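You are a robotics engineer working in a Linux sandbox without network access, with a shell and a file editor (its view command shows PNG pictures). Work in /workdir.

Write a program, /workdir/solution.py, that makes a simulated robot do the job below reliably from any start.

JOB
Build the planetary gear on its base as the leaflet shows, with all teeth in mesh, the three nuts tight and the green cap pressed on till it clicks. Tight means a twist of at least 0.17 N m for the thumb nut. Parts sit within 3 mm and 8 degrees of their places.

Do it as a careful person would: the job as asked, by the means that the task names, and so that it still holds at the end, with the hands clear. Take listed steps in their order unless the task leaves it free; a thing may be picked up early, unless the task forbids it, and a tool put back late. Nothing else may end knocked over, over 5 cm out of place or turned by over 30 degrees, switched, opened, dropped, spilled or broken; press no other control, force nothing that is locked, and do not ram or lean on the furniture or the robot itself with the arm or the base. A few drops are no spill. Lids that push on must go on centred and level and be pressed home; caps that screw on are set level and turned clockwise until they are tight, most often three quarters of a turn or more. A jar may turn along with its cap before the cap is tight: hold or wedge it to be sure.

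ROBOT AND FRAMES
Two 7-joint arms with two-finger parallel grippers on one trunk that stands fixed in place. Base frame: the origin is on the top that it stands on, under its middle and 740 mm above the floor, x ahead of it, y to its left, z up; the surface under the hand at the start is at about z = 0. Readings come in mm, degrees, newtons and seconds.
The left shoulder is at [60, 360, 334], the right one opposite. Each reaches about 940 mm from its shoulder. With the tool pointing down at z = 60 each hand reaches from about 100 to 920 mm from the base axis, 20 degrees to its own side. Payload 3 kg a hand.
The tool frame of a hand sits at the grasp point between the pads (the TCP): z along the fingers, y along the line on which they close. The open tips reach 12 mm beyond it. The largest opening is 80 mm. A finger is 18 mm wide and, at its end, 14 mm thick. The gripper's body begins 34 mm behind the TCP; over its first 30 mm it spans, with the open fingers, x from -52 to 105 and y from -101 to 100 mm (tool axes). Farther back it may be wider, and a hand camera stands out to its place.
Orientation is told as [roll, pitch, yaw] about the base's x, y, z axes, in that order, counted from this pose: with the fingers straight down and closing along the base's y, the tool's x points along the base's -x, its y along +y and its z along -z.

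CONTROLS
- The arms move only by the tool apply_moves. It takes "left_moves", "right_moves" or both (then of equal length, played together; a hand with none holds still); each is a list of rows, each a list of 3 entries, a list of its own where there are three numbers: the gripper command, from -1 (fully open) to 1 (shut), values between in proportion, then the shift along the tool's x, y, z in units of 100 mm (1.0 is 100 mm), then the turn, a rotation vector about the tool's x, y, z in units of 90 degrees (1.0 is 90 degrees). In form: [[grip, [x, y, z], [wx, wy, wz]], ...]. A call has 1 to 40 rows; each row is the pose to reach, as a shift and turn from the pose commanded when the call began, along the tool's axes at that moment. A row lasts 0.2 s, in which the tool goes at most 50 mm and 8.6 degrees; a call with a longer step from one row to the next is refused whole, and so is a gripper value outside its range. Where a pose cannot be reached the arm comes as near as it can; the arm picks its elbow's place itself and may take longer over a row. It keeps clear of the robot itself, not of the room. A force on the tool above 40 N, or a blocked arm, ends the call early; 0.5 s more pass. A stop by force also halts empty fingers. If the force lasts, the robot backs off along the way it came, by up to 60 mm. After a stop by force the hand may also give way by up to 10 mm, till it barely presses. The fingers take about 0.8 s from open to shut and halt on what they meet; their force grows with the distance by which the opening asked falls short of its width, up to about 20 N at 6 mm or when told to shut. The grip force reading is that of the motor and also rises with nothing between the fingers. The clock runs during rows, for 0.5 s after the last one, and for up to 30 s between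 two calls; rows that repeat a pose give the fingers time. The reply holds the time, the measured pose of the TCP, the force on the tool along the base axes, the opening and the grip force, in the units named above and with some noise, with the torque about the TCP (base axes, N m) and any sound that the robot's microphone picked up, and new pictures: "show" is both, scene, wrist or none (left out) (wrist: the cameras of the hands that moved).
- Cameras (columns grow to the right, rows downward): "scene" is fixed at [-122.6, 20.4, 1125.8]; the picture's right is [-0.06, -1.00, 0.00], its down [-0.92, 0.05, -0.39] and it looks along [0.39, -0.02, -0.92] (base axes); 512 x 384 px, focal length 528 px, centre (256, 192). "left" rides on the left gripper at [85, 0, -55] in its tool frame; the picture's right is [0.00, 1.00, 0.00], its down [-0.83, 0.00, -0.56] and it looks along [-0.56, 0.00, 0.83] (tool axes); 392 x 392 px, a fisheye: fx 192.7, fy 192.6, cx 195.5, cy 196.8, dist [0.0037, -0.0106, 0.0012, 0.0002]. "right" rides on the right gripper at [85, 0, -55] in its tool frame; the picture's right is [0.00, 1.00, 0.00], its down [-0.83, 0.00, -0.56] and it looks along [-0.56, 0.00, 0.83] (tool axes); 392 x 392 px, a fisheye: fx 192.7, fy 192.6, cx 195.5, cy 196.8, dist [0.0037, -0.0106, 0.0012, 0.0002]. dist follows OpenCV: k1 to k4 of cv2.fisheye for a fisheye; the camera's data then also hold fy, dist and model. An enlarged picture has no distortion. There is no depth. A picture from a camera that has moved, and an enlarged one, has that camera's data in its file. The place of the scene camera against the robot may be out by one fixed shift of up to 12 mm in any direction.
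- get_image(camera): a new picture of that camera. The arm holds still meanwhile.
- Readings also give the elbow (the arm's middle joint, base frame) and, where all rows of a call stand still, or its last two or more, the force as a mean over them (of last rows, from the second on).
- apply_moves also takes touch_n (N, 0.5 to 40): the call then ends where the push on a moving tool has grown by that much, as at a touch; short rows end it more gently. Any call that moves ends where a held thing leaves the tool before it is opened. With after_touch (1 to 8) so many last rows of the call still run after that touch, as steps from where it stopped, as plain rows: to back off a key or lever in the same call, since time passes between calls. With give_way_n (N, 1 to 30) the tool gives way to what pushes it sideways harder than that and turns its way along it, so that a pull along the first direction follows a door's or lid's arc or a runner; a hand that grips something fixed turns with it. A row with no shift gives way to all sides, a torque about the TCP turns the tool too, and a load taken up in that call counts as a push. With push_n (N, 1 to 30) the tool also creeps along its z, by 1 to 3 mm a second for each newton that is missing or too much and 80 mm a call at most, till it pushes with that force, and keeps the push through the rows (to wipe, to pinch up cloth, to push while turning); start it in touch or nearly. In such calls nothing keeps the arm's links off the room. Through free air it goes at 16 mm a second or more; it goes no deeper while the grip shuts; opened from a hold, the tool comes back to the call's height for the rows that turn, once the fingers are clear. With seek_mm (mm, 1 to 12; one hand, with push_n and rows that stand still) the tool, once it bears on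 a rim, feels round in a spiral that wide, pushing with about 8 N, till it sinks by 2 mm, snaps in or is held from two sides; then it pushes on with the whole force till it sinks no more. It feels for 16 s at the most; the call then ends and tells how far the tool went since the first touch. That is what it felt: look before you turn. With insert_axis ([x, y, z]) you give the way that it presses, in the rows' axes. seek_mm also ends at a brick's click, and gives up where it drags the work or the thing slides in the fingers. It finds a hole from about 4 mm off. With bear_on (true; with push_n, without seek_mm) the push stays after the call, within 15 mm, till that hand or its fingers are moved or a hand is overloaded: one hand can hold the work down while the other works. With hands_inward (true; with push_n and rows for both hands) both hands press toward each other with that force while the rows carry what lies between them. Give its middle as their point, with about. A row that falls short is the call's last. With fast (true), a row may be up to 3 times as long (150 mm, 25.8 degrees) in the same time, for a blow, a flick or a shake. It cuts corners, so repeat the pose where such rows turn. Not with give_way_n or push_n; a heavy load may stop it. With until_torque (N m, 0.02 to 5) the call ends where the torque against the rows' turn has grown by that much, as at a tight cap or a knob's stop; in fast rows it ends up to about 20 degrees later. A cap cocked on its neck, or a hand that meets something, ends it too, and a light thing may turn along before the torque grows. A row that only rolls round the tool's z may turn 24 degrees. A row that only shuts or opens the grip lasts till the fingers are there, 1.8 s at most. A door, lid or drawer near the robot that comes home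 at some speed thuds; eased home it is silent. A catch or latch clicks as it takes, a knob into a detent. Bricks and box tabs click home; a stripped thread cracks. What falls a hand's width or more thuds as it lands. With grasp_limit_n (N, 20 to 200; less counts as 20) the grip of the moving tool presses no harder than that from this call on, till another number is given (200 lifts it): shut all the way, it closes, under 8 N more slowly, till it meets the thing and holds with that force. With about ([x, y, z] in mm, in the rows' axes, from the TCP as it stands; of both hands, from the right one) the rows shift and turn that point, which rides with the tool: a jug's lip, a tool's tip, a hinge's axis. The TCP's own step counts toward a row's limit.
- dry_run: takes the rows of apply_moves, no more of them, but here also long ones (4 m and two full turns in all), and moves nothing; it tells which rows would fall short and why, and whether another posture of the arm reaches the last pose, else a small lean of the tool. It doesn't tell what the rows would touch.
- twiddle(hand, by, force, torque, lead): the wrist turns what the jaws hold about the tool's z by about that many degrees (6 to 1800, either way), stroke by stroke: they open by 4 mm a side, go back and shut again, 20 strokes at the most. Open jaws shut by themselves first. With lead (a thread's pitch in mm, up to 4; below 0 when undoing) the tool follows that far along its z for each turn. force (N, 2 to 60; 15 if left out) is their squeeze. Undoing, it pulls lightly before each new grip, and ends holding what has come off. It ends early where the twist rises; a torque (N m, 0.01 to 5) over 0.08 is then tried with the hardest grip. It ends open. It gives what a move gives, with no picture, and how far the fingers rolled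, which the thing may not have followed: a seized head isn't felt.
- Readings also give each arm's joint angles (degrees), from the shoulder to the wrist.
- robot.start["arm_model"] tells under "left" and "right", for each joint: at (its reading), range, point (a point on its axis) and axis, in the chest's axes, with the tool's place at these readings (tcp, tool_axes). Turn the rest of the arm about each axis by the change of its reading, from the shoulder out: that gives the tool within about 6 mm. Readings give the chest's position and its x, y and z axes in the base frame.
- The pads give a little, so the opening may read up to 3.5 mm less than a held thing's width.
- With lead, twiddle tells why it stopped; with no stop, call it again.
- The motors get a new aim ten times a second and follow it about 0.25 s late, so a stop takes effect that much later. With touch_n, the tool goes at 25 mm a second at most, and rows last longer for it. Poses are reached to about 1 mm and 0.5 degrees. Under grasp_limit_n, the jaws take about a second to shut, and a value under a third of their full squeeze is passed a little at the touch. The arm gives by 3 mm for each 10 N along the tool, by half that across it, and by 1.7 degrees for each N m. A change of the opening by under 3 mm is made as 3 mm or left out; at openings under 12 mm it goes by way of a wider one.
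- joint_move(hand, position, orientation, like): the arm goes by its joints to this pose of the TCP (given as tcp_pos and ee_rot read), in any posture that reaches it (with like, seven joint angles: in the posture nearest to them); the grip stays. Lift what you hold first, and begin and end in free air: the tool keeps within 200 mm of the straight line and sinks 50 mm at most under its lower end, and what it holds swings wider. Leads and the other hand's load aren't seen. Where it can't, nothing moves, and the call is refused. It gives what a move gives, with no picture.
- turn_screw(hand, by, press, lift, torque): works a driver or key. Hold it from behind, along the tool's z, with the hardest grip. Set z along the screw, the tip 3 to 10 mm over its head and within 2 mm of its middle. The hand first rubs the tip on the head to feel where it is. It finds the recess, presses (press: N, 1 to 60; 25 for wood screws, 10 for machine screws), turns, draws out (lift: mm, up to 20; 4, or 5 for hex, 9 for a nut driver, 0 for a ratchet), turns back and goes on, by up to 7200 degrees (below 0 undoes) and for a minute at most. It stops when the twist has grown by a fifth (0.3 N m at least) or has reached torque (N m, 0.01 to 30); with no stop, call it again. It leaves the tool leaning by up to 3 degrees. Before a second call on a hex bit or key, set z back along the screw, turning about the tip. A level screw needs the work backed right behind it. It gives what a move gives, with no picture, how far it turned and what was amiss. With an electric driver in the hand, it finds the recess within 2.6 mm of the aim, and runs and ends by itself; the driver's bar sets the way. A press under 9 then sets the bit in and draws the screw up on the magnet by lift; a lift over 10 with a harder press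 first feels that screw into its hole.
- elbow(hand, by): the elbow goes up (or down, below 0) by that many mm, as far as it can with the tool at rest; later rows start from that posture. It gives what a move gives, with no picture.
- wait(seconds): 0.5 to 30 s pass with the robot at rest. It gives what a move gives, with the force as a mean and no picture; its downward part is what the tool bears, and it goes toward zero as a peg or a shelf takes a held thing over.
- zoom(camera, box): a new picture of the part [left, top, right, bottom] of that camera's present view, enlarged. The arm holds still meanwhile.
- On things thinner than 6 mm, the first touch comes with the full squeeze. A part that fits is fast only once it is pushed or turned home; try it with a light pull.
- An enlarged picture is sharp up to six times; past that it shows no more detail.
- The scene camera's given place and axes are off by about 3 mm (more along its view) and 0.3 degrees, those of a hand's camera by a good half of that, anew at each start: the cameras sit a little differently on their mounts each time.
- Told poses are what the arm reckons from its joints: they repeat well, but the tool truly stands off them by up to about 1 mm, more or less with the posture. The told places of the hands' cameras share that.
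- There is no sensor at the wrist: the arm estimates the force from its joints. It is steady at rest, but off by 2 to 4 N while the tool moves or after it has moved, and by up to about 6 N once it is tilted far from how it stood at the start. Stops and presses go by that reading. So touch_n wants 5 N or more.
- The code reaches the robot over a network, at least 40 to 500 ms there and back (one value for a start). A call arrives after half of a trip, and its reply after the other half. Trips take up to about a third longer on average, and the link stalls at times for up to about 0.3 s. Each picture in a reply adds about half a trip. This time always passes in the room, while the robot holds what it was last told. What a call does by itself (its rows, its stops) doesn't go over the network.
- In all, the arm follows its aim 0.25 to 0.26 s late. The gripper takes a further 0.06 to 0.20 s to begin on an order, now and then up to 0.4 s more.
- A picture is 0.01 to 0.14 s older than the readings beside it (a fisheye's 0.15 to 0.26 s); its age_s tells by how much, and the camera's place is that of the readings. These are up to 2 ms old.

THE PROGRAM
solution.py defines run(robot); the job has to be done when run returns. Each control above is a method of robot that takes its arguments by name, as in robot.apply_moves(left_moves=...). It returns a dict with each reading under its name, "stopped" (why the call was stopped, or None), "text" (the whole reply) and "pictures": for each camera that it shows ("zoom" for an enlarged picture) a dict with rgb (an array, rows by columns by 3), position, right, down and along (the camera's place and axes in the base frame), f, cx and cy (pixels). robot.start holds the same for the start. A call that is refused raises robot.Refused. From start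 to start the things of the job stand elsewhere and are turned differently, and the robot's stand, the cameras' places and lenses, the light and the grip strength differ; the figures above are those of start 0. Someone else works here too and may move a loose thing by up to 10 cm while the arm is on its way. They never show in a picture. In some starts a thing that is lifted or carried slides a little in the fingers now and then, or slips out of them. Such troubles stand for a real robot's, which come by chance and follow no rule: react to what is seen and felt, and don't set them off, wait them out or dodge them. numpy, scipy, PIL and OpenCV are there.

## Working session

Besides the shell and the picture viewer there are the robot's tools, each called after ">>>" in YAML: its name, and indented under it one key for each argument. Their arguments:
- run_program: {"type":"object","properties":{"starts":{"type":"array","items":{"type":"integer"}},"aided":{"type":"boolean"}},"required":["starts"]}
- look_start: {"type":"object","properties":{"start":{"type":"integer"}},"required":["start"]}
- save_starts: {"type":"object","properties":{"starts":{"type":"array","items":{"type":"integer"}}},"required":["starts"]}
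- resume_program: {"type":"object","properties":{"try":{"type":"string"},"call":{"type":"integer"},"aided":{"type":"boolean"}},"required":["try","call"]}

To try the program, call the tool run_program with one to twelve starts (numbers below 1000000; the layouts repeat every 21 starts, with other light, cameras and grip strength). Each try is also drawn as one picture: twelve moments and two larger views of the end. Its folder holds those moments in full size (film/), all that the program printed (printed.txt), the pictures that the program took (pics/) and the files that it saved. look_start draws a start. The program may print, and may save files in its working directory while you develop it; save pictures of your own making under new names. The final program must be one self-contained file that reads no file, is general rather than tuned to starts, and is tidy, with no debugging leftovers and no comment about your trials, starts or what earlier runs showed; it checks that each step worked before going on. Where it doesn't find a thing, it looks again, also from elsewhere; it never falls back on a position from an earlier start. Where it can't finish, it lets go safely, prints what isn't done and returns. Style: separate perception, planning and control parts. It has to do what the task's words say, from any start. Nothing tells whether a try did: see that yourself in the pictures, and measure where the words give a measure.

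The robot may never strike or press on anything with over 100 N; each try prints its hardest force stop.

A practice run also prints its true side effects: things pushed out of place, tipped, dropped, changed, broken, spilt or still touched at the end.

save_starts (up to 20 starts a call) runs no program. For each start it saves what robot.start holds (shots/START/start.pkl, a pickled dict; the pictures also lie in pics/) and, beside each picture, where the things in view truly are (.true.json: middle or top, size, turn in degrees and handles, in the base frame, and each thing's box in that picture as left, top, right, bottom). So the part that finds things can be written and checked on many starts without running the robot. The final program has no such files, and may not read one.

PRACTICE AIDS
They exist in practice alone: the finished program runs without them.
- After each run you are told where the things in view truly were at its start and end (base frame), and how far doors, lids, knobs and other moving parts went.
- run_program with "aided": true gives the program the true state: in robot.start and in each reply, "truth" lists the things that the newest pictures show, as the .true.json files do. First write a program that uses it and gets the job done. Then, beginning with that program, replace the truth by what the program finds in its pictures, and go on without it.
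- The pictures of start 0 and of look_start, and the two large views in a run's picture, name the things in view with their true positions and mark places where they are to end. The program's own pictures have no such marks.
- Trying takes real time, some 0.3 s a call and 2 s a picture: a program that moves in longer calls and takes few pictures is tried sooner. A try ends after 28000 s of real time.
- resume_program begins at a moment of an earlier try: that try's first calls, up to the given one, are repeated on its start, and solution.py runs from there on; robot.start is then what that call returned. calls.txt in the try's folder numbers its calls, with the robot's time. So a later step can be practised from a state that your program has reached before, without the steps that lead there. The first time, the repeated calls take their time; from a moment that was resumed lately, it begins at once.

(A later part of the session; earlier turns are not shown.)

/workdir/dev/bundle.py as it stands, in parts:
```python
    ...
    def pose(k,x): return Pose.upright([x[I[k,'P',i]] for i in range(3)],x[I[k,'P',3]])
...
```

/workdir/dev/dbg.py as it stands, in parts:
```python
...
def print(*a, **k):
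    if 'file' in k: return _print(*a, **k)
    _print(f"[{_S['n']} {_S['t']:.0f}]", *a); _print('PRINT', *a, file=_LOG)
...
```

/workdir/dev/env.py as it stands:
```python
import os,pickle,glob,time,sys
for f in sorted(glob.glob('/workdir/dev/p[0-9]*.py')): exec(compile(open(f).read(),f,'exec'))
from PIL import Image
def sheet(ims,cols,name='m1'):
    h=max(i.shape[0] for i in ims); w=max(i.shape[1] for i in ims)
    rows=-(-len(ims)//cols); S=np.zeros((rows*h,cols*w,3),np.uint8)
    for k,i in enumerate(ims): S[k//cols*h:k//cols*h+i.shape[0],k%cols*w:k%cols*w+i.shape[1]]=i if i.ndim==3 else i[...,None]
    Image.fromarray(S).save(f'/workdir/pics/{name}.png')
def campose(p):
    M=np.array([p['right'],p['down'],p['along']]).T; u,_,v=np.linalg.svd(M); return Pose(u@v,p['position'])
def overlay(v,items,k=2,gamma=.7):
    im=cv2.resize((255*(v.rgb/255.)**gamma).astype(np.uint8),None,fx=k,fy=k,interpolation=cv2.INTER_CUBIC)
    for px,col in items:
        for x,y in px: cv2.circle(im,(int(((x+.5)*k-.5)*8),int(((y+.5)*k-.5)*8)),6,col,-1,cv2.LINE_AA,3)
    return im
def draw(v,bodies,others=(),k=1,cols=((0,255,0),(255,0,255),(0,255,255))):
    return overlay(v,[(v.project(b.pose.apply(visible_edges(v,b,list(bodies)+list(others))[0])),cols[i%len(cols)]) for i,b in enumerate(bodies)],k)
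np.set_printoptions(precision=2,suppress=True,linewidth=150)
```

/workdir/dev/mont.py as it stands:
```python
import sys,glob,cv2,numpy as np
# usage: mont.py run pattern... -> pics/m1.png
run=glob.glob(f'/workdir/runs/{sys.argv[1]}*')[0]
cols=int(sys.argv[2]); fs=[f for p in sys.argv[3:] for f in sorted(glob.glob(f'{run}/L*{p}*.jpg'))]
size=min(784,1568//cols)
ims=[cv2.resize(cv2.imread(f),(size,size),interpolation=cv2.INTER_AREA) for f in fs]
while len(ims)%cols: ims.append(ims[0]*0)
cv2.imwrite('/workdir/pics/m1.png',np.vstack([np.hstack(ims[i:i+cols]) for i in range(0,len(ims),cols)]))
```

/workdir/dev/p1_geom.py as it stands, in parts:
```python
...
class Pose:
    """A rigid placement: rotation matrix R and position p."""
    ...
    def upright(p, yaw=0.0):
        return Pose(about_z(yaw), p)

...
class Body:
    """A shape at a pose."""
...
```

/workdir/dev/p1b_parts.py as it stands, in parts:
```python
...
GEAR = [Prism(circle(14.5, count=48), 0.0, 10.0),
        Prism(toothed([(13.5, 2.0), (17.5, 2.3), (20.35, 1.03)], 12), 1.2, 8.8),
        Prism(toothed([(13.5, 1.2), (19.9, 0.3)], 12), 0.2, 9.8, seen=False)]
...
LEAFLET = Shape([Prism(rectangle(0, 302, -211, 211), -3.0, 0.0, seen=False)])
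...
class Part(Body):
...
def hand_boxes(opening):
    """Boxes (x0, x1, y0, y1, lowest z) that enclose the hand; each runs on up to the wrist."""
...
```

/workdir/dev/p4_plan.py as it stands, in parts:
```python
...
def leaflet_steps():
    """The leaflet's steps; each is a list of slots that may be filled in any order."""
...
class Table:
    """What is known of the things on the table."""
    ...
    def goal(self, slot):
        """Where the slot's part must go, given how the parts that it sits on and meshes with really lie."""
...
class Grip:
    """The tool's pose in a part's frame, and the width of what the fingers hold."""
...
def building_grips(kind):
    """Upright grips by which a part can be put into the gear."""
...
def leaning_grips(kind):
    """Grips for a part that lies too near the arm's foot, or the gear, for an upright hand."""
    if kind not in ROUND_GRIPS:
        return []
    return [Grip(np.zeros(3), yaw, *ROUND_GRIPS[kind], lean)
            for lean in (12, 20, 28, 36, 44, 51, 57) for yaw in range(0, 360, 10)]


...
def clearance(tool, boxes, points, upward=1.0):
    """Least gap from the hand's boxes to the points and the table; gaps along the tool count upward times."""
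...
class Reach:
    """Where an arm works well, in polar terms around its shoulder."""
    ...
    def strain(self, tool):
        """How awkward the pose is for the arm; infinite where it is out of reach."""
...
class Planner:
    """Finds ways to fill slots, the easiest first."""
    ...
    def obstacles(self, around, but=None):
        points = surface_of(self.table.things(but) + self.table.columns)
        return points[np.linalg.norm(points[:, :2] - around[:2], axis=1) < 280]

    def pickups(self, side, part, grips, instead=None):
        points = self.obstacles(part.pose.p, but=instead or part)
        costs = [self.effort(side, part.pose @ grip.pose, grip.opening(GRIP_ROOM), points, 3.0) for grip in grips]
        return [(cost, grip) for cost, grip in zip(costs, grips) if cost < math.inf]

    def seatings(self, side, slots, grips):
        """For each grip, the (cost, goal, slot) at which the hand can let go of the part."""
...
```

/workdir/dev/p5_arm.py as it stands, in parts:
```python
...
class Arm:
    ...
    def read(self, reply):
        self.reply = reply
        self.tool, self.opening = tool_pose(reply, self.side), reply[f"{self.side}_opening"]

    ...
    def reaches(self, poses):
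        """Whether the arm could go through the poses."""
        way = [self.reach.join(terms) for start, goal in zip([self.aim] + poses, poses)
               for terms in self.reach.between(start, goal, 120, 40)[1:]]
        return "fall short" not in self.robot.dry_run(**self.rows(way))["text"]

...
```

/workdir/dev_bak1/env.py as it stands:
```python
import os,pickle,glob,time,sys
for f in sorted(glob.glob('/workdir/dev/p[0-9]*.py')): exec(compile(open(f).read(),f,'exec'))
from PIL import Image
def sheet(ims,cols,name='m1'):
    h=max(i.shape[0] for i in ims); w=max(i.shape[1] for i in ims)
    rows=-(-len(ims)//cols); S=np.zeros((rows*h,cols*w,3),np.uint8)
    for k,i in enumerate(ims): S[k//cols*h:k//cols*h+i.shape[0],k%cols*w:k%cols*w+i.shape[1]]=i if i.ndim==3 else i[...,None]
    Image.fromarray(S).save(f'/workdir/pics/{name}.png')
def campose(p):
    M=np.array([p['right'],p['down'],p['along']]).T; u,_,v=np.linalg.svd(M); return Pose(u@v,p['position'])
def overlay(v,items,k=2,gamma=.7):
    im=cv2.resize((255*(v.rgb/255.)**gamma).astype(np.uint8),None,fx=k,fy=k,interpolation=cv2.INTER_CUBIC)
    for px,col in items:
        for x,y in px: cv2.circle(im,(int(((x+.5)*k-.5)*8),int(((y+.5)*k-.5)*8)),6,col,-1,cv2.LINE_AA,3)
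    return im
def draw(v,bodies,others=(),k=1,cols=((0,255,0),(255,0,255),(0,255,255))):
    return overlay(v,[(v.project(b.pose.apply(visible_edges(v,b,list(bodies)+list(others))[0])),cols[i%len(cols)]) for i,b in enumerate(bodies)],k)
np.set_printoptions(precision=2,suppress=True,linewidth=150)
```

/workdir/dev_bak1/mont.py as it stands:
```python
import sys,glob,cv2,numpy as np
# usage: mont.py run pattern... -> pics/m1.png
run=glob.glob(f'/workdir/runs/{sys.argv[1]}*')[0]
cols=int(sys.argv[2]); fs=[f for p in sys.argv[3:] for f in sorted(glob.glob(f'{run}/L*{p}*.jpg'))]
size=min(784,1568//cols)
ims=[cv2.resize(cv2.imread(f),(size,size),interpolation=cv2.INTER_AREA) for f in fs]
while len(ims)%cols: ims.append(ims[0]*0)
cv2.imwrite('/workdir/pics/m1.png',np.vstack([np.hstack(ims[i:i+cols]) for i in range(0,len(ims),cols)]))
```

```bash
cd /workdir; cat > dev/lg.sh <<'EOF'
#!/bin/bash
# brief log: lg.sh run [from] [to]
f=$(ls -d /workdir/runs/$1*)/log.txt
awk -v a=${2:-0} -v b=${3:-99999} '{n=substr($1,2)+0; if ($1=="PRINT"||(n>=a&&n<=b)) print}' $f | grep -E "${4:-FILL|PLAN|SIGHT|HELD|GEAR|SEAT|LOWER|PRINT|stopped|push_n|twidd|dry |\|}" | cut -c1-${5:-260}
EOF
chmod +x dev/lg.sh; dev/lg.sh 012_start9
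```

```text
[6 9] === FILL ['bush']
[9 28] PLAN bush left cost 6.0 lean 0.0 [460.58 363.01  14.2 ] [400.   0.  14.  -0.] -> [295.    91.58  28.2 ] [357. -49.  28.  49.]
[12 31] SIGHT bush support 0.96 [459.72 362.86   0.  ] yaw -0.0 tilt 0.0 moved [-0.86 -0.15  0.  ]
[14 31] PLAN bush left cost 6.0 lean 0.0 [459.72 362.86  14.2 ] [400.   0.  14.  -0.] -> [295.    91.58  28.2 ] [357. -49.  28.  49.]
[20 41] GEAR cpu 0.2 base 0.62 [295.59  89.84   2.41] yaw 0.17 tilt 0.18 moved [ 0.59 -1.75  0.41]
[23 46]    HELD bush 0.91  shift [ 0.5   0.08 -0.71] turn [ 0.1  -0.32 -0.  ]
[23 46] GEAR cpu 0.1 base 0.75 [295.13  89.96   2.27] yaw 0.16 tilt 0.02 moved [-0.33  0.13 -0.14]
[23 46] SEAT [295.87  89.93  27.96] [-0.2   0.22 -0.2 ]
[27 51] LOWER short 1.14 off [ 0.23 -0.23  1.14]
[31 56] GEAR cpu 0.1 base 0.79 [295.16  89.95   2.46] yaw 0.07 tilt 0.10 moved [-0.3   0.12  0.05]
[31 56] === FILL ['carrier 1']
[33 56] PLAN carrier 1 left cost 4.6 lean 0.0 [428.05 -69.91  23.  ] [566. -49.  23.   5.] -> [286.09 105.58  46.46] [340. -48.  46. -12.]
[36 60] SIGHT carrier support 0.86 [440.36 -83.13   0.  ] yaw -43.8 tilt 0.0 moved [-0.64 -0.71  0.  ]
[38 60] PLAN carrier 1 left cost 4.6 lean 0.0 [427.37 -70.66  23.  ] [566. -50.  23.   6.] -> [286.09 105.58  46.46] [340. -48.  46. -12.]
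[45 74]    HELD carrier 0.79  shift [ 0.21  0.13 -1.58] turn [-0.14 -1.   -0.25]
[45 74] GEAR cpu 0.1 base 0.85 [296.15  89.42   2.43] yaw 0.07 tilt 0.21 moved [ 1.04 -0.58 -0.03]
[45 74] SEAT [287.38 104.31  45.36] [ -0.14   0.9  -60.24]
[48 79]   apply l 6 {'touch_n': 5.0} [286.9, 105.0, 45.8] [-0.2, 0.8, -60.4] F [0.2, -0.3, -0.1] T [0.16, -0.05, 0.1] o 69.4 q7 24.8 stopped in row 6 (left hand): the force on the tool changed by as much 
[48 79] LOWER short 0.44 off [-0.48  0.69  0.44]
[52 84] GEAR cpu 0.1 base 0.54 [295.87  89.12   2.9 ] yaw -0.01 tilt 0.11 moved [ 0.76 -0.88  0.44]
[52 84]        bush 0.89 (1.2,-0.5) 0.0 | carrier 1 0.74 (-0.1,-0.4) -0.2
[52 84] === FILL ['ring 1']
[56 92] PLAN ring 1 right cost 11.0 lean 0.0 [ 222.06 -111.05   27.  ] [297.  57.  27.  63.] -> [290.62  30.12  41.9 ] [453.  59.  42. -64.]
[60 99] SIGHT ring support 0.83 [ 170.08 -138.37    0.  ] yaw 6.8 tilt 0.0 moved [-0.71  2.28  0.  ]
[62 99] PLAN ring 1 right cost 10.9 lean 0.0 [ 220.37 -107.14   27.  ] [299.  58.  27.  64.] -> [290.62  30.12  41.9 ] [453.  59.  42. -64.]
[68 110] GEAR cpu 0.2 base 0.77 [295.81  90.15   3.04] yaw 0.12 tilt 0.34 moved [0.02 1.05 0.14]
[68 110]        bush 0.72 (0.6,-0.3) 0.0 | carrier 1 0.84 (0.3,-0.5) -0.2
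[71 117]    HELD ring 0.75  shift [ 1.65 -0.35  0.02] turn [ 0.03 -0.15 -1.22]
[71 117] GEAR cpu 0.1 base 0.59 [294.61  89.93   2.91] yaw 0.06 tilt 0.08 moved [-1.33 -0.02 -0.12]
[71 117] SEAT [290.6   31.23  42.1 ] [-0.06  0.05 -6.3 ]
[75 126] LOWER short 0.0 off [-0.1   0.17  0.  ]
[79 131] GEAR cpu 0.2 base 0.73 [295.67  90.15   2.51] yaw 0.09 tilt 0.17 moved [-0.27  0.2  -0.53]
[79 131]        bush 0.76 (0.1,-0.5) -0.0 | carrier 1 0.77 (0.2,-0.6) -0.4 | ring 1 0.74 (-0.2,-0.4) -0.1
[79 131] === FILL ['planet 1a', 'planet 1b', 'planet 1c']
[83 140] PLAN planet 1a left cost 8.5 lean 0.0 [360.23 469.7   24.  ] [320.  20.  24. -35.] -> [313.96 120.65  52.51] [349. -43.  53.  28.]
[86 144] SIGHT planet support 0.96 [360.79 470.24   0.  ] yaw 5.5 tilt 0.0 moved [0.55 0.54 0.  ]
[88 144] PLAN planet 1a left cost 8.5 lean 0.0 [360.79 470.24  24.  ] [320.  20.  24. -35.] -> [313.96 120.65  52.51] [349. -43.  53.   8.]
[95 156]    HELD planet 0.91  shift [ 1.06  0.06 -0.43] turn [-0.06  0.07  0.13]
[95 156] GEAR cpu 0.1 base 0.93 [295.    89.25   3.22] yaw 0.11 tilt 0.20 moved [-0.79  0.15  0.32]
[95 156]        bush 0.86 (0.3,0.2) 0.0 | carrier 1 0.92 (0.4,-0.5) -0.4 | ring 1 0.84 (-0.2,-0.3) -0.2
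[95 156] SEAT [313.95 119.71  53.19] [ -0.06   0.03 -34.72]
[98 161]   apply l 6 {'touch_n': 5.0} [314.1, 119.8, 66.7] [0.0, -0.1, -34.9] F [2.7, -0.9, -1.3] T [0.14, 0.23, -0.11] o 16.6 q7 33.5 stopped in row 6 (left hand): the force on the tool changed by as much 
[98 161] LOWER short 13.51 off [ 0.15  0.09 13.51]
[101 163]    HELD planet 0.92  shift [ 1.02  0.07 -0.37] turn [-0.05  0.15  0.38]
[101 163] GEAR cpu 0.2 base 0.86 [294.9   89.32   3.01] yaw -0.30 tilt 0.10 moved [-0.89  0.22  0.12]
[101 163]        bush 0.85 (0.6,0.5) 0.0 | carrier 1 0.92 (0.4,-0.2) -1.6 | ring 1 0.83 (-0.0,0.0) 0.2
[101 163] SEAT [314.6  119.53  53.04] [ -0.05  -0.05 -33.61]
[105 169] LOWER short 0.56 off [-0.5   0.17  0.56]
[109 174] GEAR cpu 0.2 base 0.64 [295.56  89.73   2.91] yaw 0.07 tilt 0.29 moved [-0.23  0.63  0.01]
[109 174]        bush 0.88 (1.6,-0.6) -0.0 | carrier 1 0.70 (-0.3,-0.5) -2.6 | ring 1 0.69 (0.2,0.1) -0.3 | p1a 0.76 (0.8,-1.1) 0.8
[109 174] === FILL ['planet 1b', 'planet 1c']
[113 183] PLAN relay planet right cost 7.8 lean 28 [ 290.06 -322.2    26.82] [233.   9.  27.   1.] -> [ 377.7  -330.64   26.82] [319.   5.  27.   1.]
[115 187] SIGHT planet support 0.96 [ 292.18 -319.83    0.  ] yaw 7.0 tilt 0.0 moved [-0.16  1.97  0.  ]
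[117 187] PLAN relay planet right cost 7.6 lean 28 [ 289.89 -320.11   26.82] [233.  10.  27.  -3.] -> [ 377.72 -290.78   26.82] [325.  12.  27.  -3.]
[123 200]   apply r 5 {'touch_n': 6.0} [375.8, -291.2, 26.1] [0.1, 28.1, 9.3] F [-0.1, -3.1, 0.1] T [0.19, 0.05, 0.1] o 16.1 q7 -18.5 stopped in row 5 (right hand): the force on the tool changed by as muc 
[125 203] === FILL ['planet 1b', 'planet 1c']
[127 203] PLAN planet 1c right cost 8.9 lean 0.0 [ 380.  -290.4   24. ] [327.  12.  24.  17.] -> [311.74  57.13  52.91] [487.  59.  53.  99.]
[130 206] SIGHT planet support 0.95 [ 379.57 -290.6     0.  ] yaw 11.8 tilt 0.0 moved [-0.43 -0.2   0.  ]
[132 206] PLAN planet 1c right cost 8.9 lean 0.0 [ 379.57 -290.6    24.  ] [327.  12.  24.  20.] -> [311.74  57.13  52.91] [487.  59.  53.  99.]
[139 220]    HELD planet 0.95  shift [ 0.22  0.02 -0.53] turn [-0.03 -0.16  0.1 ]
[139 220] GEAR cpu 0.2 base 0.58 [295.82  90.34   2.91] yaw -0.11 tilt 0.10 moved [0.26 0.19 0.4 ]
[139 220]        bush 0.78 (1.0,-0.6) -0.0 | carrier 1 0.92 (0.0,-0.4) -2.3 | ring 1 0.76 (0.8,-0.1) -0.3 | p1a 0.88 (0.7,-1.1) 0.9
[139 220] SEAT [313.01  57.69  52.38] [ -0.13   0.06 157.65]
[143 226] LOWER short 0.92 off [0.39 0.11 0.92]
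[147 232] GEAR cpu 0.3 base 0.67 [295.48  90.33   2.87] yaw 0.09 tilt 0.45 moved [-0.07  0.18  0.36]
[147 232]        bush 0.69 (0.3,-0.6) -0.0 | carrier 1 0.89 (0.4,-0.1) -2.2 | ring 1 0.72 (0.4,-0.1) -0.3 | p1a 0.72 (1.1,-0.8) 1.7 | p1c 0.80 (-0.8,-0.6) 2.4
[147 232] === FILL ['planet 1b']
[152 243] PLAN relay planet left cost 8.1 lean 28 [276.66 428.01  26.82] [227.  17.  27.   8.] -> [377.87 449.1   26.82] [330.  16.  27.   8.]
[154 247] SIGHT planet support 0.94 [279.58 427.35   0.  ] yaw -9.2 tilt 0.0 moved [ 0.82 -1.64  0.  ]
[156 247] PLAN relay planet left cost 8.1 lean 28 [277.41 426.53  26.82] [227.  17.  27.   4.] -> [377.82 449.24  26.82] [330.  16.  27.   4.]
[164 262] === FILL ['planet 1b']
[166 262] PLAN planet 1b left cost 8.6 lean 0.0 [380.   450.01  24.  ] [332.  16.  24.  24.] -> [259.85  91.24  52.87] [335. -53.  53.  91.]
[169 265] SIGHT planet support 0.96 [380.77 450.58   0.  ] yaw -7.1 tilt 0.0 moved [0.77 0.56 0.  ]
[171 265] PLAN planet 1b left cost 8.6 lean 0.0 [380.77 450.58  24.  ] [333.  16.  24.  27.] -> [259.85  91.24  52.87] [335. -53.  53.  91.]
[178 278]    HELD planet 0.89  shift [ 0.38  0.09 -0.37] turn [-0.1  -0.05 -0.03]
[178 278] GEAR cpu 0.2 base 0.70 [294.62  88.9    2.74] yaw 0.12 tilt 0.14 moved [-0.79 -0.7  -0.17]
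[178 278]        bush 0.89 (0.3,-0.2) -0.0 | carrier 1 0.91 (0.3,-0.3) -2.4 | ring 1 0.71 (0.2,-0.1) -0.3 | p1a 0.78 (1.6,-0.5) 1.6 | p1c 0.89 (-0.6,-0.6) 2.5
[178 278] SEAT [259.26  90.18  52.57] [ 0.2   0.25 37.8 ]
[182 284] LOWER short 0.63 off [0.24 0.22 0.63]
[186 290] GEAR cpu 0.3 base 0.54 [294.1   89.82   3.4 ] yaw 0.19 tilt 0.36 moved [-1.3   0.22  0.5 ]
[186 290]        bush 0.70 (0.5,0.4) 0.0 | carrier 1 0.79 (0.5,-0.5) -1.6 | ring 1 0.67 (0.3,-0.4) -0.4 | p1a 0.79 (1.3,-1.2) 1.4 | p1c 0.72 (-1.0,-1.1) 2.5 | p1b 0.81 (0.5,1.1) 2.8
[186 290] === FILL ['sun 1']
[188 290] PLAN sun 1 left cost 3.6 lean 0.0 [403.45 351.76  32.8 ] [343.  -1.  33. -29.] -> [294.85  89.29  62.2 ] [358. -49.  62.  16.]
[191 294] SIGHT sun support 0.97 [405.21 351.44   0.  ] yaw -6.0 tilt 0.0 moved [ 1.75 -0.32  0.  ]
[193 294] PLAN sun 1 left cost 3.6 lean 0.0 [405.21 351.44  32.8 ] [345.  -1.  33. -35.] -> [294.85  89.29  62.2 ] [358. -49.  62.  16.]
[200 306]    HELD sun 0.82  shift [0.18 0.21 0.08] turn [-0.07 -0.01 -0.12]
[200 306] GEAR cpu 0.3 base 0.78 [294.75  90.27   2.77] yaw -0.29 tilt 0.16 moved [ 0.4   0.5  -0.64]
[200 306]        bush 0.73 (0.3,-0.2) -0.0 | carrier 1 0.87 (0.3,-0.8) -1.4 | ring 1 0.77 (0.3,-0.2) -0.4 | p1a 0.89 (1.0,-1.5) 1.9 | p1c 0.85 (-0.8,-1.2) 3.1 | p1b 0.94 (0.4,0.7) 3.2
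[200 306] SEAT [294.78  89.69  61.84] [ -0.27   0.01 -33.84]
[204 313] LOWER short 0.56 off [ 0.72 -0.39  0.56]
[208 318] GEAR cpu 0.3 base 0.54 [294.94  90.56   3.76] yaw -0.04 tilt 0.16 moved [0.6  0.79 0.36]
[208 318]        carrier 1 0.66 (0.1,-0.9) -2.7 | ring 1 0.63 (0.3,-0.8) -0.2 | p1a 0.80 (1.0,-1.3) 1.1 | p1c 0.69 (-0.4,-1.3) 1.4 | p1b 0.82 (0.3,-0.1) 1.5 | sun 1 0.73 (0.8,-1.0) -3.7
[208 318] === FILL ['carrier 2']
[210 318] PLAN carrier 2 left cost 4.0 lean 0.0 [354.93 252.93  23.  ] [314. -20.  23. -36.] -> [287.9  105.64  72.76] [341. -48.  73. -16.]
[213 322] SIGHT carrier support 0.95 [365.82 237.94   0.  ] yaw -55.9 tilt 0.0 moved [ 0.82 -0.06  0.  ]
[215 322] PLAN carrier 2 left cost 4.0 lean 0.0 [355.71 252.84  23.  ] [314. -20.  23. -36.] -> [287.9  105.64  72.76] [341. -48.  73. -16.]
[222 334]    HELD carrier 0.72  shift [ 0.51  0.19 -1.02] turn [-0.39 -0.81 -0.11]
[222 334] GEAR cpu 0.3 base 0.87 [295.06  90.74   3.29] yaw -0.00 tilt 0.13 moved [ 0.    0.22 -0.47]
[222 334]        bush 0.88 (0.7,-0.5) 0.0 | carrier 1 0.50 (0.1,-0.4) -1.5 | ring 1 0.70 (0.3,-0.9) -0.3 | p1a 0.77 (1.1,-1.3) 1.4 | p1c 0.60 (-0.3,-1.7) 1.8 | p1b 0.81 (0.3,0.1) 1.4 | sun 1 0.75 (1.0,-1.2) -3.7
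[222 334] SEAT [288.59 104.86  71.21] [ -0.59   0.81 -63.9 ]
[225 340] LOWER short 0.19 off [0.21 0.44 0.19]
[229 344] GEAR cpu 0.4 base 0.51 [295.13  90.52   3.58] yaw -0.00 tilt 0.09 moved [ 0.07  0.01 -0.18]
[229 344]        carrier 1 0.63 (0.2,-0.4) -1.2 | ring 1 0.59 (0.3,-0.9) -0.3 | p1a 0.74 (1.3,-1.3) 2.3 | p1c 0.58 (-0.5,-1.4) 0.1 | p1b 0.73 (0.2,-0.0) 1.4 | sun 1 0.62 (1.1,-1.5) -3.6 | carrier 2 0.74 (1.2,-1.1) -4.2
[229 344] === FILL ['ring 2']
[229 344] PLAN none
PRINT no ring is within reach
PRINT Stopped because no ring is within reach. Not done: ring 2, planet 2a, planet 2b, planet 2c, sun 2, bridge, nut a, nut b, nut c, wheel, cap.
```

```bash
cd /workdir; for s in 1 0 9; do echo "== $s"; ls -l --time-style=+%T runs/012_start$s | awk '{print $6,$7}' | sort | awk 'NR<4||NR%12==0'; ls -l --time-style=+%T runs/012_start$s | awk '{print $6,$7}' | sort | tail -5; done; dev/lg.sh 012_start1 50; dev/lg.sh 012_start0 10 30 . 
```

```text
== 1
 
00:00:00 calls.txt
00:00:00 film.png
14:25:03 L0020_check.jpg
14:27:05 L0052_check.pkl
14:30:22 L0085_sight_planet.pkl
14:33:47 S0126.pkl
14:33:47 S0126.pkl
14:33:47 pics
14:33:49 printed.txt
14:33:56 log.txt
14:34:30 film
== 0
 
00:00:00 calls.txt
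00:00:00 film.png
14:21:04 pics
14:21:04 L0011_sight_bush.pkl
14:21:04 pics
14:21:15 printed.txt
14:21:23 log.txt
14:21:51 film
== 9
 
00:00:00 calls.txt
00:00:00 film.png
14:25:02 L0020_check.jpg
14:27:04 L0052_check.pkl
14:30:05 L0086_sight_planet.pkl
14:32:32 L0130_sight_planet.pkl
14:35:45 L0178_held_planet.pkl
14:38:19 L0213_sight_carrier.pkl
14:39:18 S0229.pkl
14:39:18 pics
14:39:19 printed.txt
14:39:27 log.txt
14:40:24 film
[52 80] GEAR cpu 0.2 base 0.69 [295.14  -9.59   2.16] yaw 0.15 tilt 0.12 moved [0.41 0.23 0.39]
[52 80]        bush 0.92 (0.1,-0.6) 0.0 | carrier 1 0.80 (-0.1,-0.7) -0.2
[52 80] === FILL ['ring 1']
[56 89] PLAN ring 1 right cost 10.2 lean 0.0 [ 305.53 -176.01   27.  ] [307.  37.  27.  68.] -> [290.06 -68.54  41.16] [371.  52.  41. -57.]
[59 95] SIGHT ring support 0.83 [ 247.07 -191.55    0.  ] yaw -8.0 tilt 0.0 moved [-1.28 -0.22  0.  ]
[61 95] PLAN ring 1 right cost 10.3 lean 0.0 [ 303.67 -174.2    27.  ] [306.  37.  27.  70.] -> [290.06 -68.54  41.16] [371.  52.  41. -57.]
[67 106] GEAR cpu 0.3 base 0.75 [294.56 -10.18   2.25] yaw 0.03 tilt 0.28 moved [-0.5  -0.63  0.09]
[67 106]        bush 0.80 (0.1,-0.4) -0.0 | carrier 1 0.82 (0.1,-0.5) -0.2
[70 112]    HELD ring 0.78  shift [ 2.01 -0.31 -0.26] turn [-0.37 -0.01 -1.69]
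[70 112] GEAR cpu 0.1 base 0.70 [295.58  -9.68   2.15] yaw 0.36 tilt 0.14 moved [ 0.85  0.59 -0.1 ]
[70 112] SEAT [290.92 -68.33  41.17] [-0.27 -0.09 -6.08]
[74 121] LOWER short 0.93 off [-0.42 -0.07  0.93]
[78 126] GEAR cpu 0.2 base 0.81 [294.95  -9.19   2.11] yaw 0.05 tilt 0.13 moved [ 0.22  1.09 -0.13]
[78 126]        bush 0.80 (0.1,-0.6) -0.0 | carrier 1 0.84 (0.1,-0.7) -0.3 | ring 1 0.75 (0.6,0.1) 0.1
[78 126] === FILL ['planet 1a', 'planet 1b', 'planet 1c']
[82 134] PLAN planet 1a left cost 9.9 lean 0.0 [339.91 458.61  24.  ] [297.  19.  24. -34.] -> [313.22  21.12  52.11] [423. -53.  52.   8.]
[85 138] SIGHT planet support 0.98 [341.49 458.01   0.  ] yaw 2.1 tilt 0.0 moved [ 1.58 -0.6   0.  ]
[87 138] PLAN planet 1a left cost 9.9 lean 0.0 [341.49 458.01  24.  ] [298.  19.  24. -37.] -> [313.22  21.12  52.11] [423. -53.  52. -12.]
[94 150]    HELD planet 0.94  shift [ 0.13  0.01 -0.14] turn [-0.08  0.03 -0.08]
[94 150] GEAR cpu 0.2 base 0.87 [295.3   -9.68   2.57] yaw 0.15 tilt 0.10 moved [ 0.24 -0.13  0.42]
[94 150]        bush 0.86 (-0.6,0.4) -0.0 | carrier 1 0.94 (-0.3,-0.6) -0.2 | ring 1 0.80 (0.2,0.3) 0.1
[94 150] SEAT [313.51  19.79  53.74] [  0.12   0.17 -64.9 ]
[98 156] LOWER short 0.56 off [ 0.09 -0.29  0.56]
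[102 161] GEAR cpu 0.2 base 0.65 [295.35  -9.53   2.08] yaw 0.12 tilt 0.18 moved [ 0.29  0.02 -0.08]
[102 161]        bush 0.69 (-0.1,-0.6) -0.0 | carrier 1 0.78 (-0.2,-0.7) -0.3 | ring 1 0.72 (0.4,0.3) 0.2 | p1a 0.78 (0.1,-1.1) -0.3
[102 161] === FILL ['planet 1b', 'planet 1c']
[106 170] PLAN planet 1c right cost 11.0 lean 0.0 [ 336.97 -342.1    24.  ] [277.   4.  24.  41.] -> [312.99 -41.47  52.08] [407.  52.  52.  -6.]
[109 174] SIGHT planet support 0.99 [ 337.32 -342.8     0.  ] yaw -12.9 tilt 0.0 moved [ 0.34 -0.7   0.  ]
[111 174] PLAN planet 1c right cost 11.0 lean 0.0 [ 337.32 -342.8    24.  ] [278.   4.  24.  44.] -> [312.99 -41.47  52.08] [407.  52.  52.  -6.]
[118 188]    HELD planet 0.95  shift [ 0.87  0.03 -0.28] turn [-0.04 -0.03 -2.72]
[118 188] GEAR cpu 0.2 base 0.72 [294.36 -10.15   2.54] yaw -0.03 tilt 0.29 moved [-0.63 -0.88  0.43]
[118 188]        bush 0.84 (0.1,-0.6) 0.0 | carrier 1 0.89 (0.6,-0.7) -0.8 | ring 1 0.89 (0.8,-0.1) 0.2 | p1a 0.93 (0.3,-0.8) 2.0
[118 188] SEAT [313.14 -41.86  52.66] [-0.15  0.22 42.  ]
[122 194] LOWER short 0.84 off [-0.14  0.36  0.84]
[126 199] GEAR cpu 0.3 base 0.58 [294.09  -9.97   2.59] yaw 0.14 tilt 0.48 moved [-0.9  -0.71  0.48]
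[126 199]        bush 0.48 (0.4,-0.2) 0.0 | carrier 1 0.89 (0.6,-0.3) -0.0 | ring 1 0.75 (0.8,-0.0) -0.3 | p1a 0.80 (0.6,-0.7) 0.3 | p1c 0.86 (0.3,-0.4) 0.2
[126 199] === FILL ['planet 1b']
[126 199] PLAN none
PRINT no planet is within reach
PRINT Stopped because no planet is within reach. Not done: planet 1b, sun 1, carrier 2, ring 2, planet 2a, planet 2b, planet 2c, sun 2, bridge, nut a, nut b, nut c, wheel, cap.
[10 30]   apply l 18  [520.3, 245.7, 64.6] [0.1, 0.0, -90.1] F [-0.5, -1.0, 1.3] T [0.06, -0.04, 0.23] o 43.0 q7 -70.4  
[11 30]   zoom {'camera': 'left', 'box': [161, 167, 236, 242]}
[11 30] SIGHT bush support 0.95 [520.31 245.74   0.  ] yaw -0.0 tilt 0.0 moved [-0.34  0.15  0.  ]
[13 30] PLAN bush left cost 6.3 lean 0.0 [520.31 245.74  14.2 ] [474. -14.  14. -76.] -> [295.    -7.27  28.2 ] [436. -57.  28. -63.]
[14 33]   apply l 7  [520.5, 245.7, 41.5] [0.1, 0.0, -90.1] F [-0.5, -0.9, 1.6] T [0.08, -0.03, 0.05] o 43.0 q7 -69.3  
[15 34]   apply l 2  [520.5, 245.8, 31.2] [0.1, 0.0, -90.1] F [-1.0, -0.2, 1.5] T [-0.01, -0.01, 0.21] o 43.0 q7 -68.8  
[16 35]   apply l 4 {'touch_n': 8.0} [521.0, 245.8, 14.5] [0.1, 0.0, -90.1] F [0.5, -1.7, 2.1] T [0.21, 0.12, 0.08] o 43.0 q7 -68.2  
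[17 37]   apply l 2  [520.5, 245.8, 14.6] [0.1, 0.0, -90.1] F [0.1, -1.2, 1.6] T [0.19, 0.12, 0.15] o 26.7 q7 -68.1  
[18 41]   apply l 19  [284.6, -29.7, 152.3] [0.1, 0.5, -130.8] F [-0.1, -1.3, 2.0] T [0.22, 0.06, 0.11] o 0.0 q7 -67.7 stopped in row 17 (left hand): the held thing left the tool; the comma heard: thud
PRINT the left arm was stopped: stopped in row 17 (left hand): the held thing left the tool; the commanded pose is now the measured one
PRINT Stopped because the left arm was stopped: stopped in row 17 (left hand): the held thing left the tool; the commanded pose is now the measured one. Not done: bush, carrier 1, ring 1, planet 1a, planet 1b, planet 1c, sun 1, carrier 2, ring 2, planet 2a, pl
[19 43]   apply l 7  [284.4, -29.4, 200.2] [0.1, 0.5, -130.8] F [-1.7, -0.6, 1.0] T [0.07, -0.34, -0.12] o 0.0 q7 -73.7  
[20 48]   apply l 24  [406.8, 571.3, 290.3] [0.1, 0.0, 22.2] F [0.3, -1.6, 1.8] T [0.24, 0.09, 0.14] o 0.0 q7 -8.5  
[21 50]   apply l 5  [342.3, 643.2, 300.5] [-0.2, 0.0, 45.0] F [0.4, -0.1, 0.5] T [-0.02, 0.12, 0.05] o 0.0 q7 2.2  
```

```bash
cd /workdir; python3 dev/mont.py 012_start9 2 0095 0186 0222 0229
```

```text
(no output)
```

View /workdir/pics/m1.png

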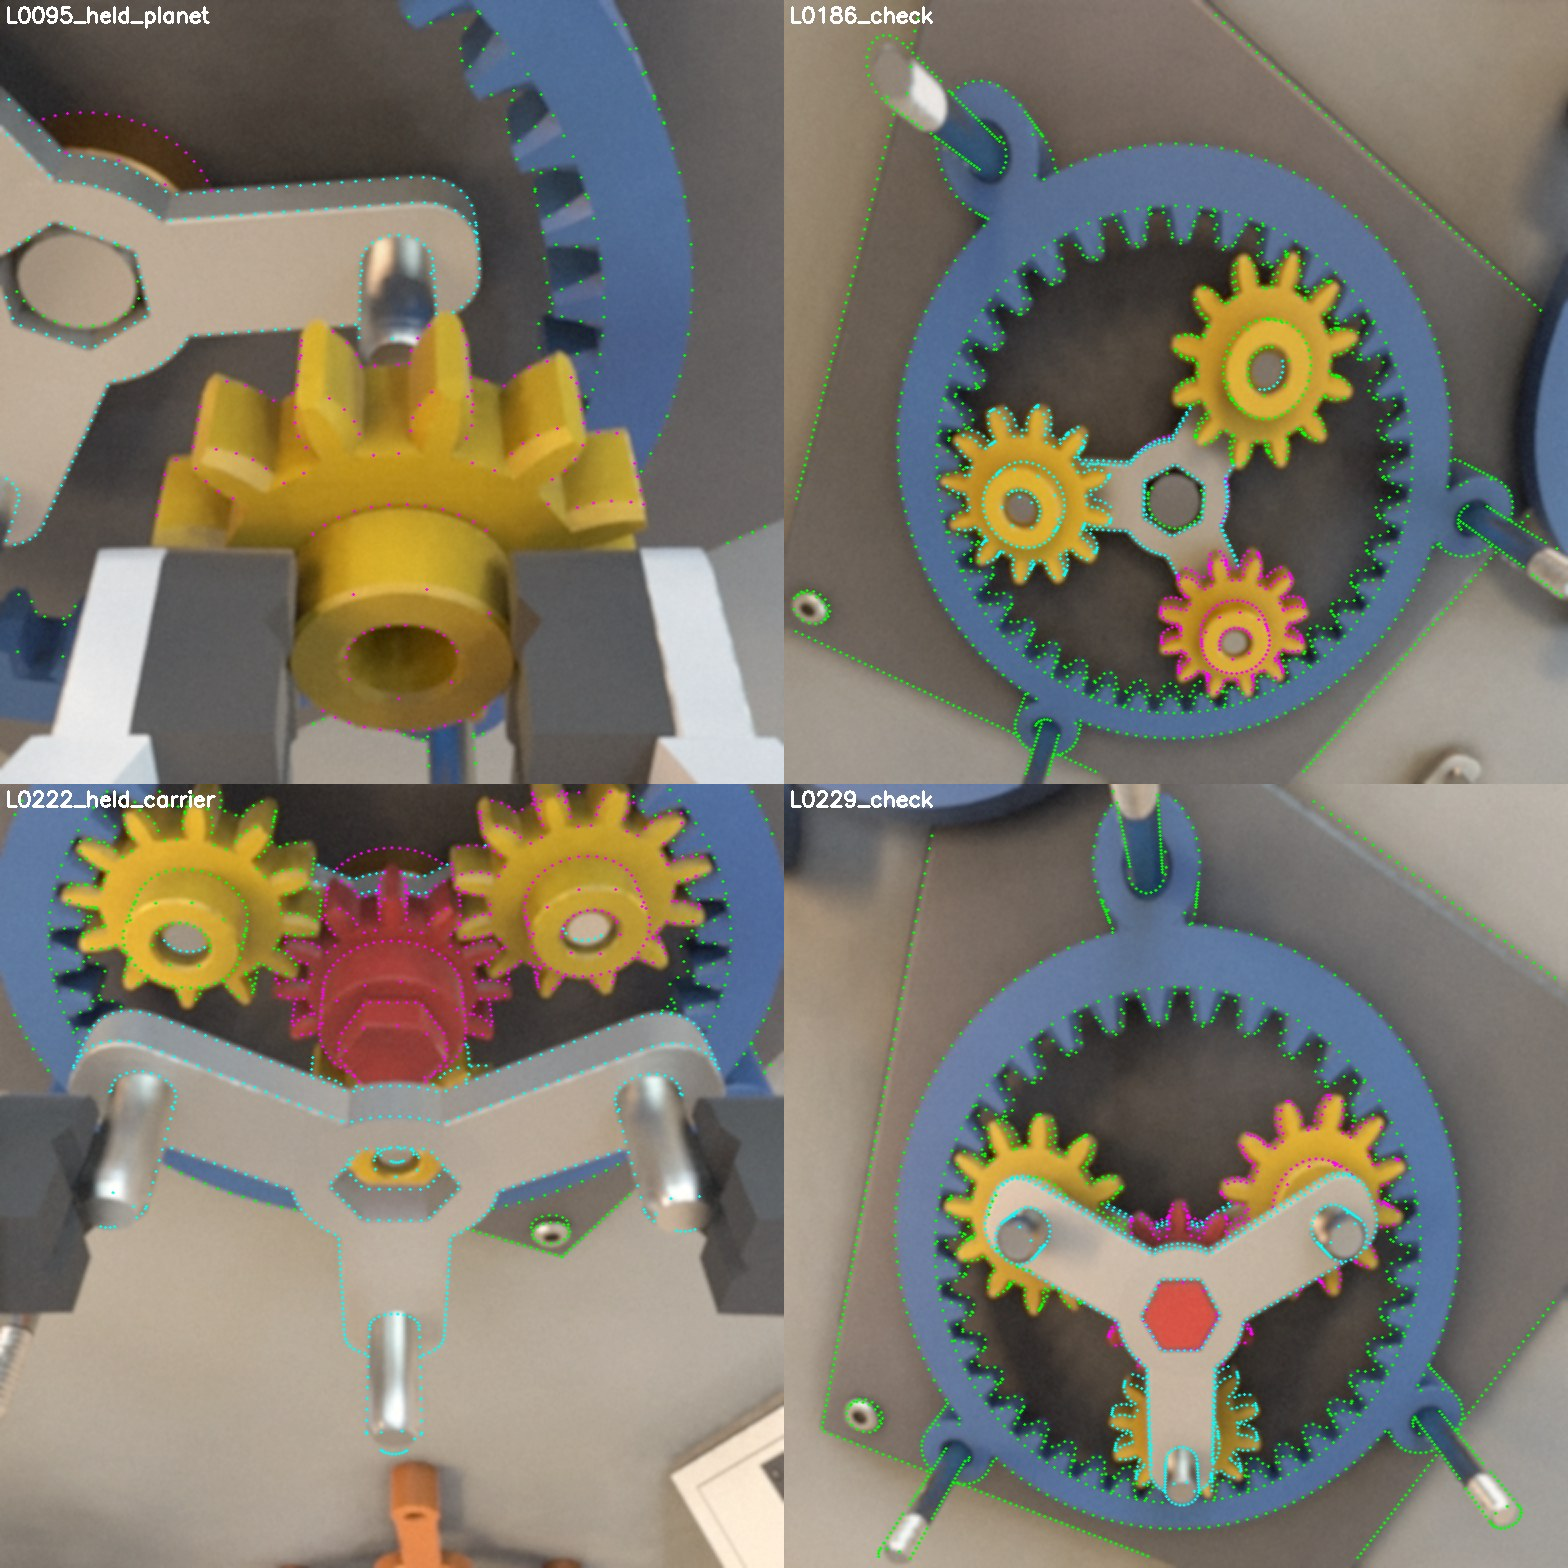

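```bash
cd /workdir/dev; cat >> env.py <<'EOF'
SH={'left':np.array([60,360,334.]),'right':np.array([60,-360,334.])}
def load_state(path):
    d=pickle.load(open(path,'rb')); T=Table(SH.values()); steps=leaflet_steps()
    T.base=Part('base',Pose(*d['base'])); T.leaflet=Body(LEAFLET,Pose(*d['leaflet'])); T.loose=[Part(k,Pose(*p)) for k,p in d['loose']]
    names={s.name:s for st in steps for s in st}
    T.built={names[n]:Part(names[n].kind,Pose(*p)) for n,p in d['built'].items()}
    return T,Planner(T,{k:Reach(v) for k,v in SH.items()}),names,steps
EOF
python3 - <<'EOF'
exec(open('/workdir/dev/env.py').read())
T,P,N,steps=load_state('/workdir/runs/012_start1/S0126.pkl')
print([(p.kind,p.pose.p[:2].round().tolist()) for p in T.loose])
slots=[N['planet 1b']]; grips=building_grips('planet')
for side in SH:
    s=P.seatings(side,slots,grips); print(side,sum(map(len,s.values())))
    pts=P.obstacles(T.base.pose.p)
    print([(a,round(P.reaches[side].strain(t),1),round(clearance(t,hand_boxes(25),pts,4.0),1)) for a in range(0,360,10) for t in [Pose.upright(T.goal(slots[0]).p)@Grip(np.zeros(3),a,18,12).pose]])
    for p in T.loose:
        if p.kind=='planet': print(p.pose.p,len(P.pickups(side,p,grips)),len(P.pickups(side,p,leaning_grips('planet'))))
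EOF
```

```text
[('ring', [203.0, 132.0]), ('bridge', [497.0, -335.0]), ('wheel', [551.0, 285.0]), ('planet', [170.0, 304.0]), ('planet', [203.0, -376.0]), ('planet', [291.0, -442.0]), ('planet', [318.0, 330.0]), ('sun', [385.0, -430.0]), ('sun', [380.0, 289.0]), ('cap', [437.0, 485.0]), ('nut', [491.0, 415.0]), ('nut', [380.0, 102.0]), ('nut', [492.0, -464.0]), ('carrier', [415.0, -186.0])]
left 0
[(0, np.float64(0.8), -16.0), (10, np.float64(1.0), -13.7), (20, np.float64(1.1), -2.8), (30, np.float64(1.3), 4.0), (40, inf, 4.0), (50, inf, 4.0), (60, inf, 4.0), (70, inf, 4.0), (80, inf, 2.5), (90, inf, 4.0), (100, inf, 2.7), (110, inf, 4.0), (120, np.float64(2.6), 4.0), (130, np.float64(2.3), 4.0), (140, np.float64(2.0), 4.0), (150, np.float64(1.8), 4.0), (160, np.float64(1.6), -2.7), (170, np.float64(1.4), -13.5), (180, np.float64(1.2), -16.0), (190, np.float64(1.1), -13.7), (200, np.float64(0.9), -2.8), (210, np.float64(0.8), 4.0), (220, np.float64(0.7), 4.0), (230, np.float64(0.6), 4.0), (240, np.float64(0.5), 4.0), (250, np.float64(0.4), 4.0), (260, np.float64(0.4), 2.5), (270, np.float64(0.4), 4.0), (280, np.float64(0.3), 2.7), (290, np.float64(0.4), 4.0), (300, np.float64(0.4), 4.0), (310, np.float64(0.4), 4.0), (320, np.float64(0.5), 4.0), (330, np.float64(0.5), 4.0), (340, np.float64(0.6), -2.7), (350, np.float64(0.7), -13.5)]
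[170.17 304.32   0.  ] 0 7
[ 203.08 -376.06    0.  ] 0 0
[ 291.38 -441.98    0.  ] 0 0
[317.58 329.59   0.  ] 0 66
right 0
[(0, np.float64(0.5), -16.0), (10, np.float64(0.4), -13.7), (20, np.float64(0.3), -2.8), (30, np.float64(0.2), 4.0), (40, np.float64(0.2), 4.0), (50, np.float64(0.1), 4.0), (60, np.float64(0.1), 4.0), (70, np.float64(0.1), 4.0), (80, np.float64(0.1), 2.5), (90, np.float64(0.1), 4.0), (100, np.float64(0.1), 2.7), (110, np.float64(0.2), 4.0), (120, np.float64(0.2), 4.0), (130, np.float64(0.3), 4.0), (140, np.float64(0.4), 4.0), (150, np.float64(0.5), 4.0), (160, np.float64(0.7), -2.7), (170, np.float64(0.8), -13.5), (180, np.float64(1.0), -16.0), (190, np.float64(1.2), -13.7), (200, np.float64(1.4), -2.8), (210, np.float64(1.6), 4.0), (220, np.float64(1.8), 4.0), (230, np.float64(2.0), 4.0), (240, np.float64(2.3), 4.0), (250, inf, 4.0), (260, inf, 2.5), (270, inf, 4.0), (280, inf, 2.7), (290, inf, 4.0), (300, inf, 4.0), (310, inf, 4.0), (320, inf, 4.0), (330, np.float64(1.0), 4.0), (340, np.float64(0.8), -2.7), (350, np.float64(0.7), -13.5)]
[170.17 304.32   0.  ] 0 0
[ 203.08 -376.06    0.  ] 0 16
[ 291.38 -441.98    0.  ] 0 60
[317.58 329.59   0.  ] 0 0
```

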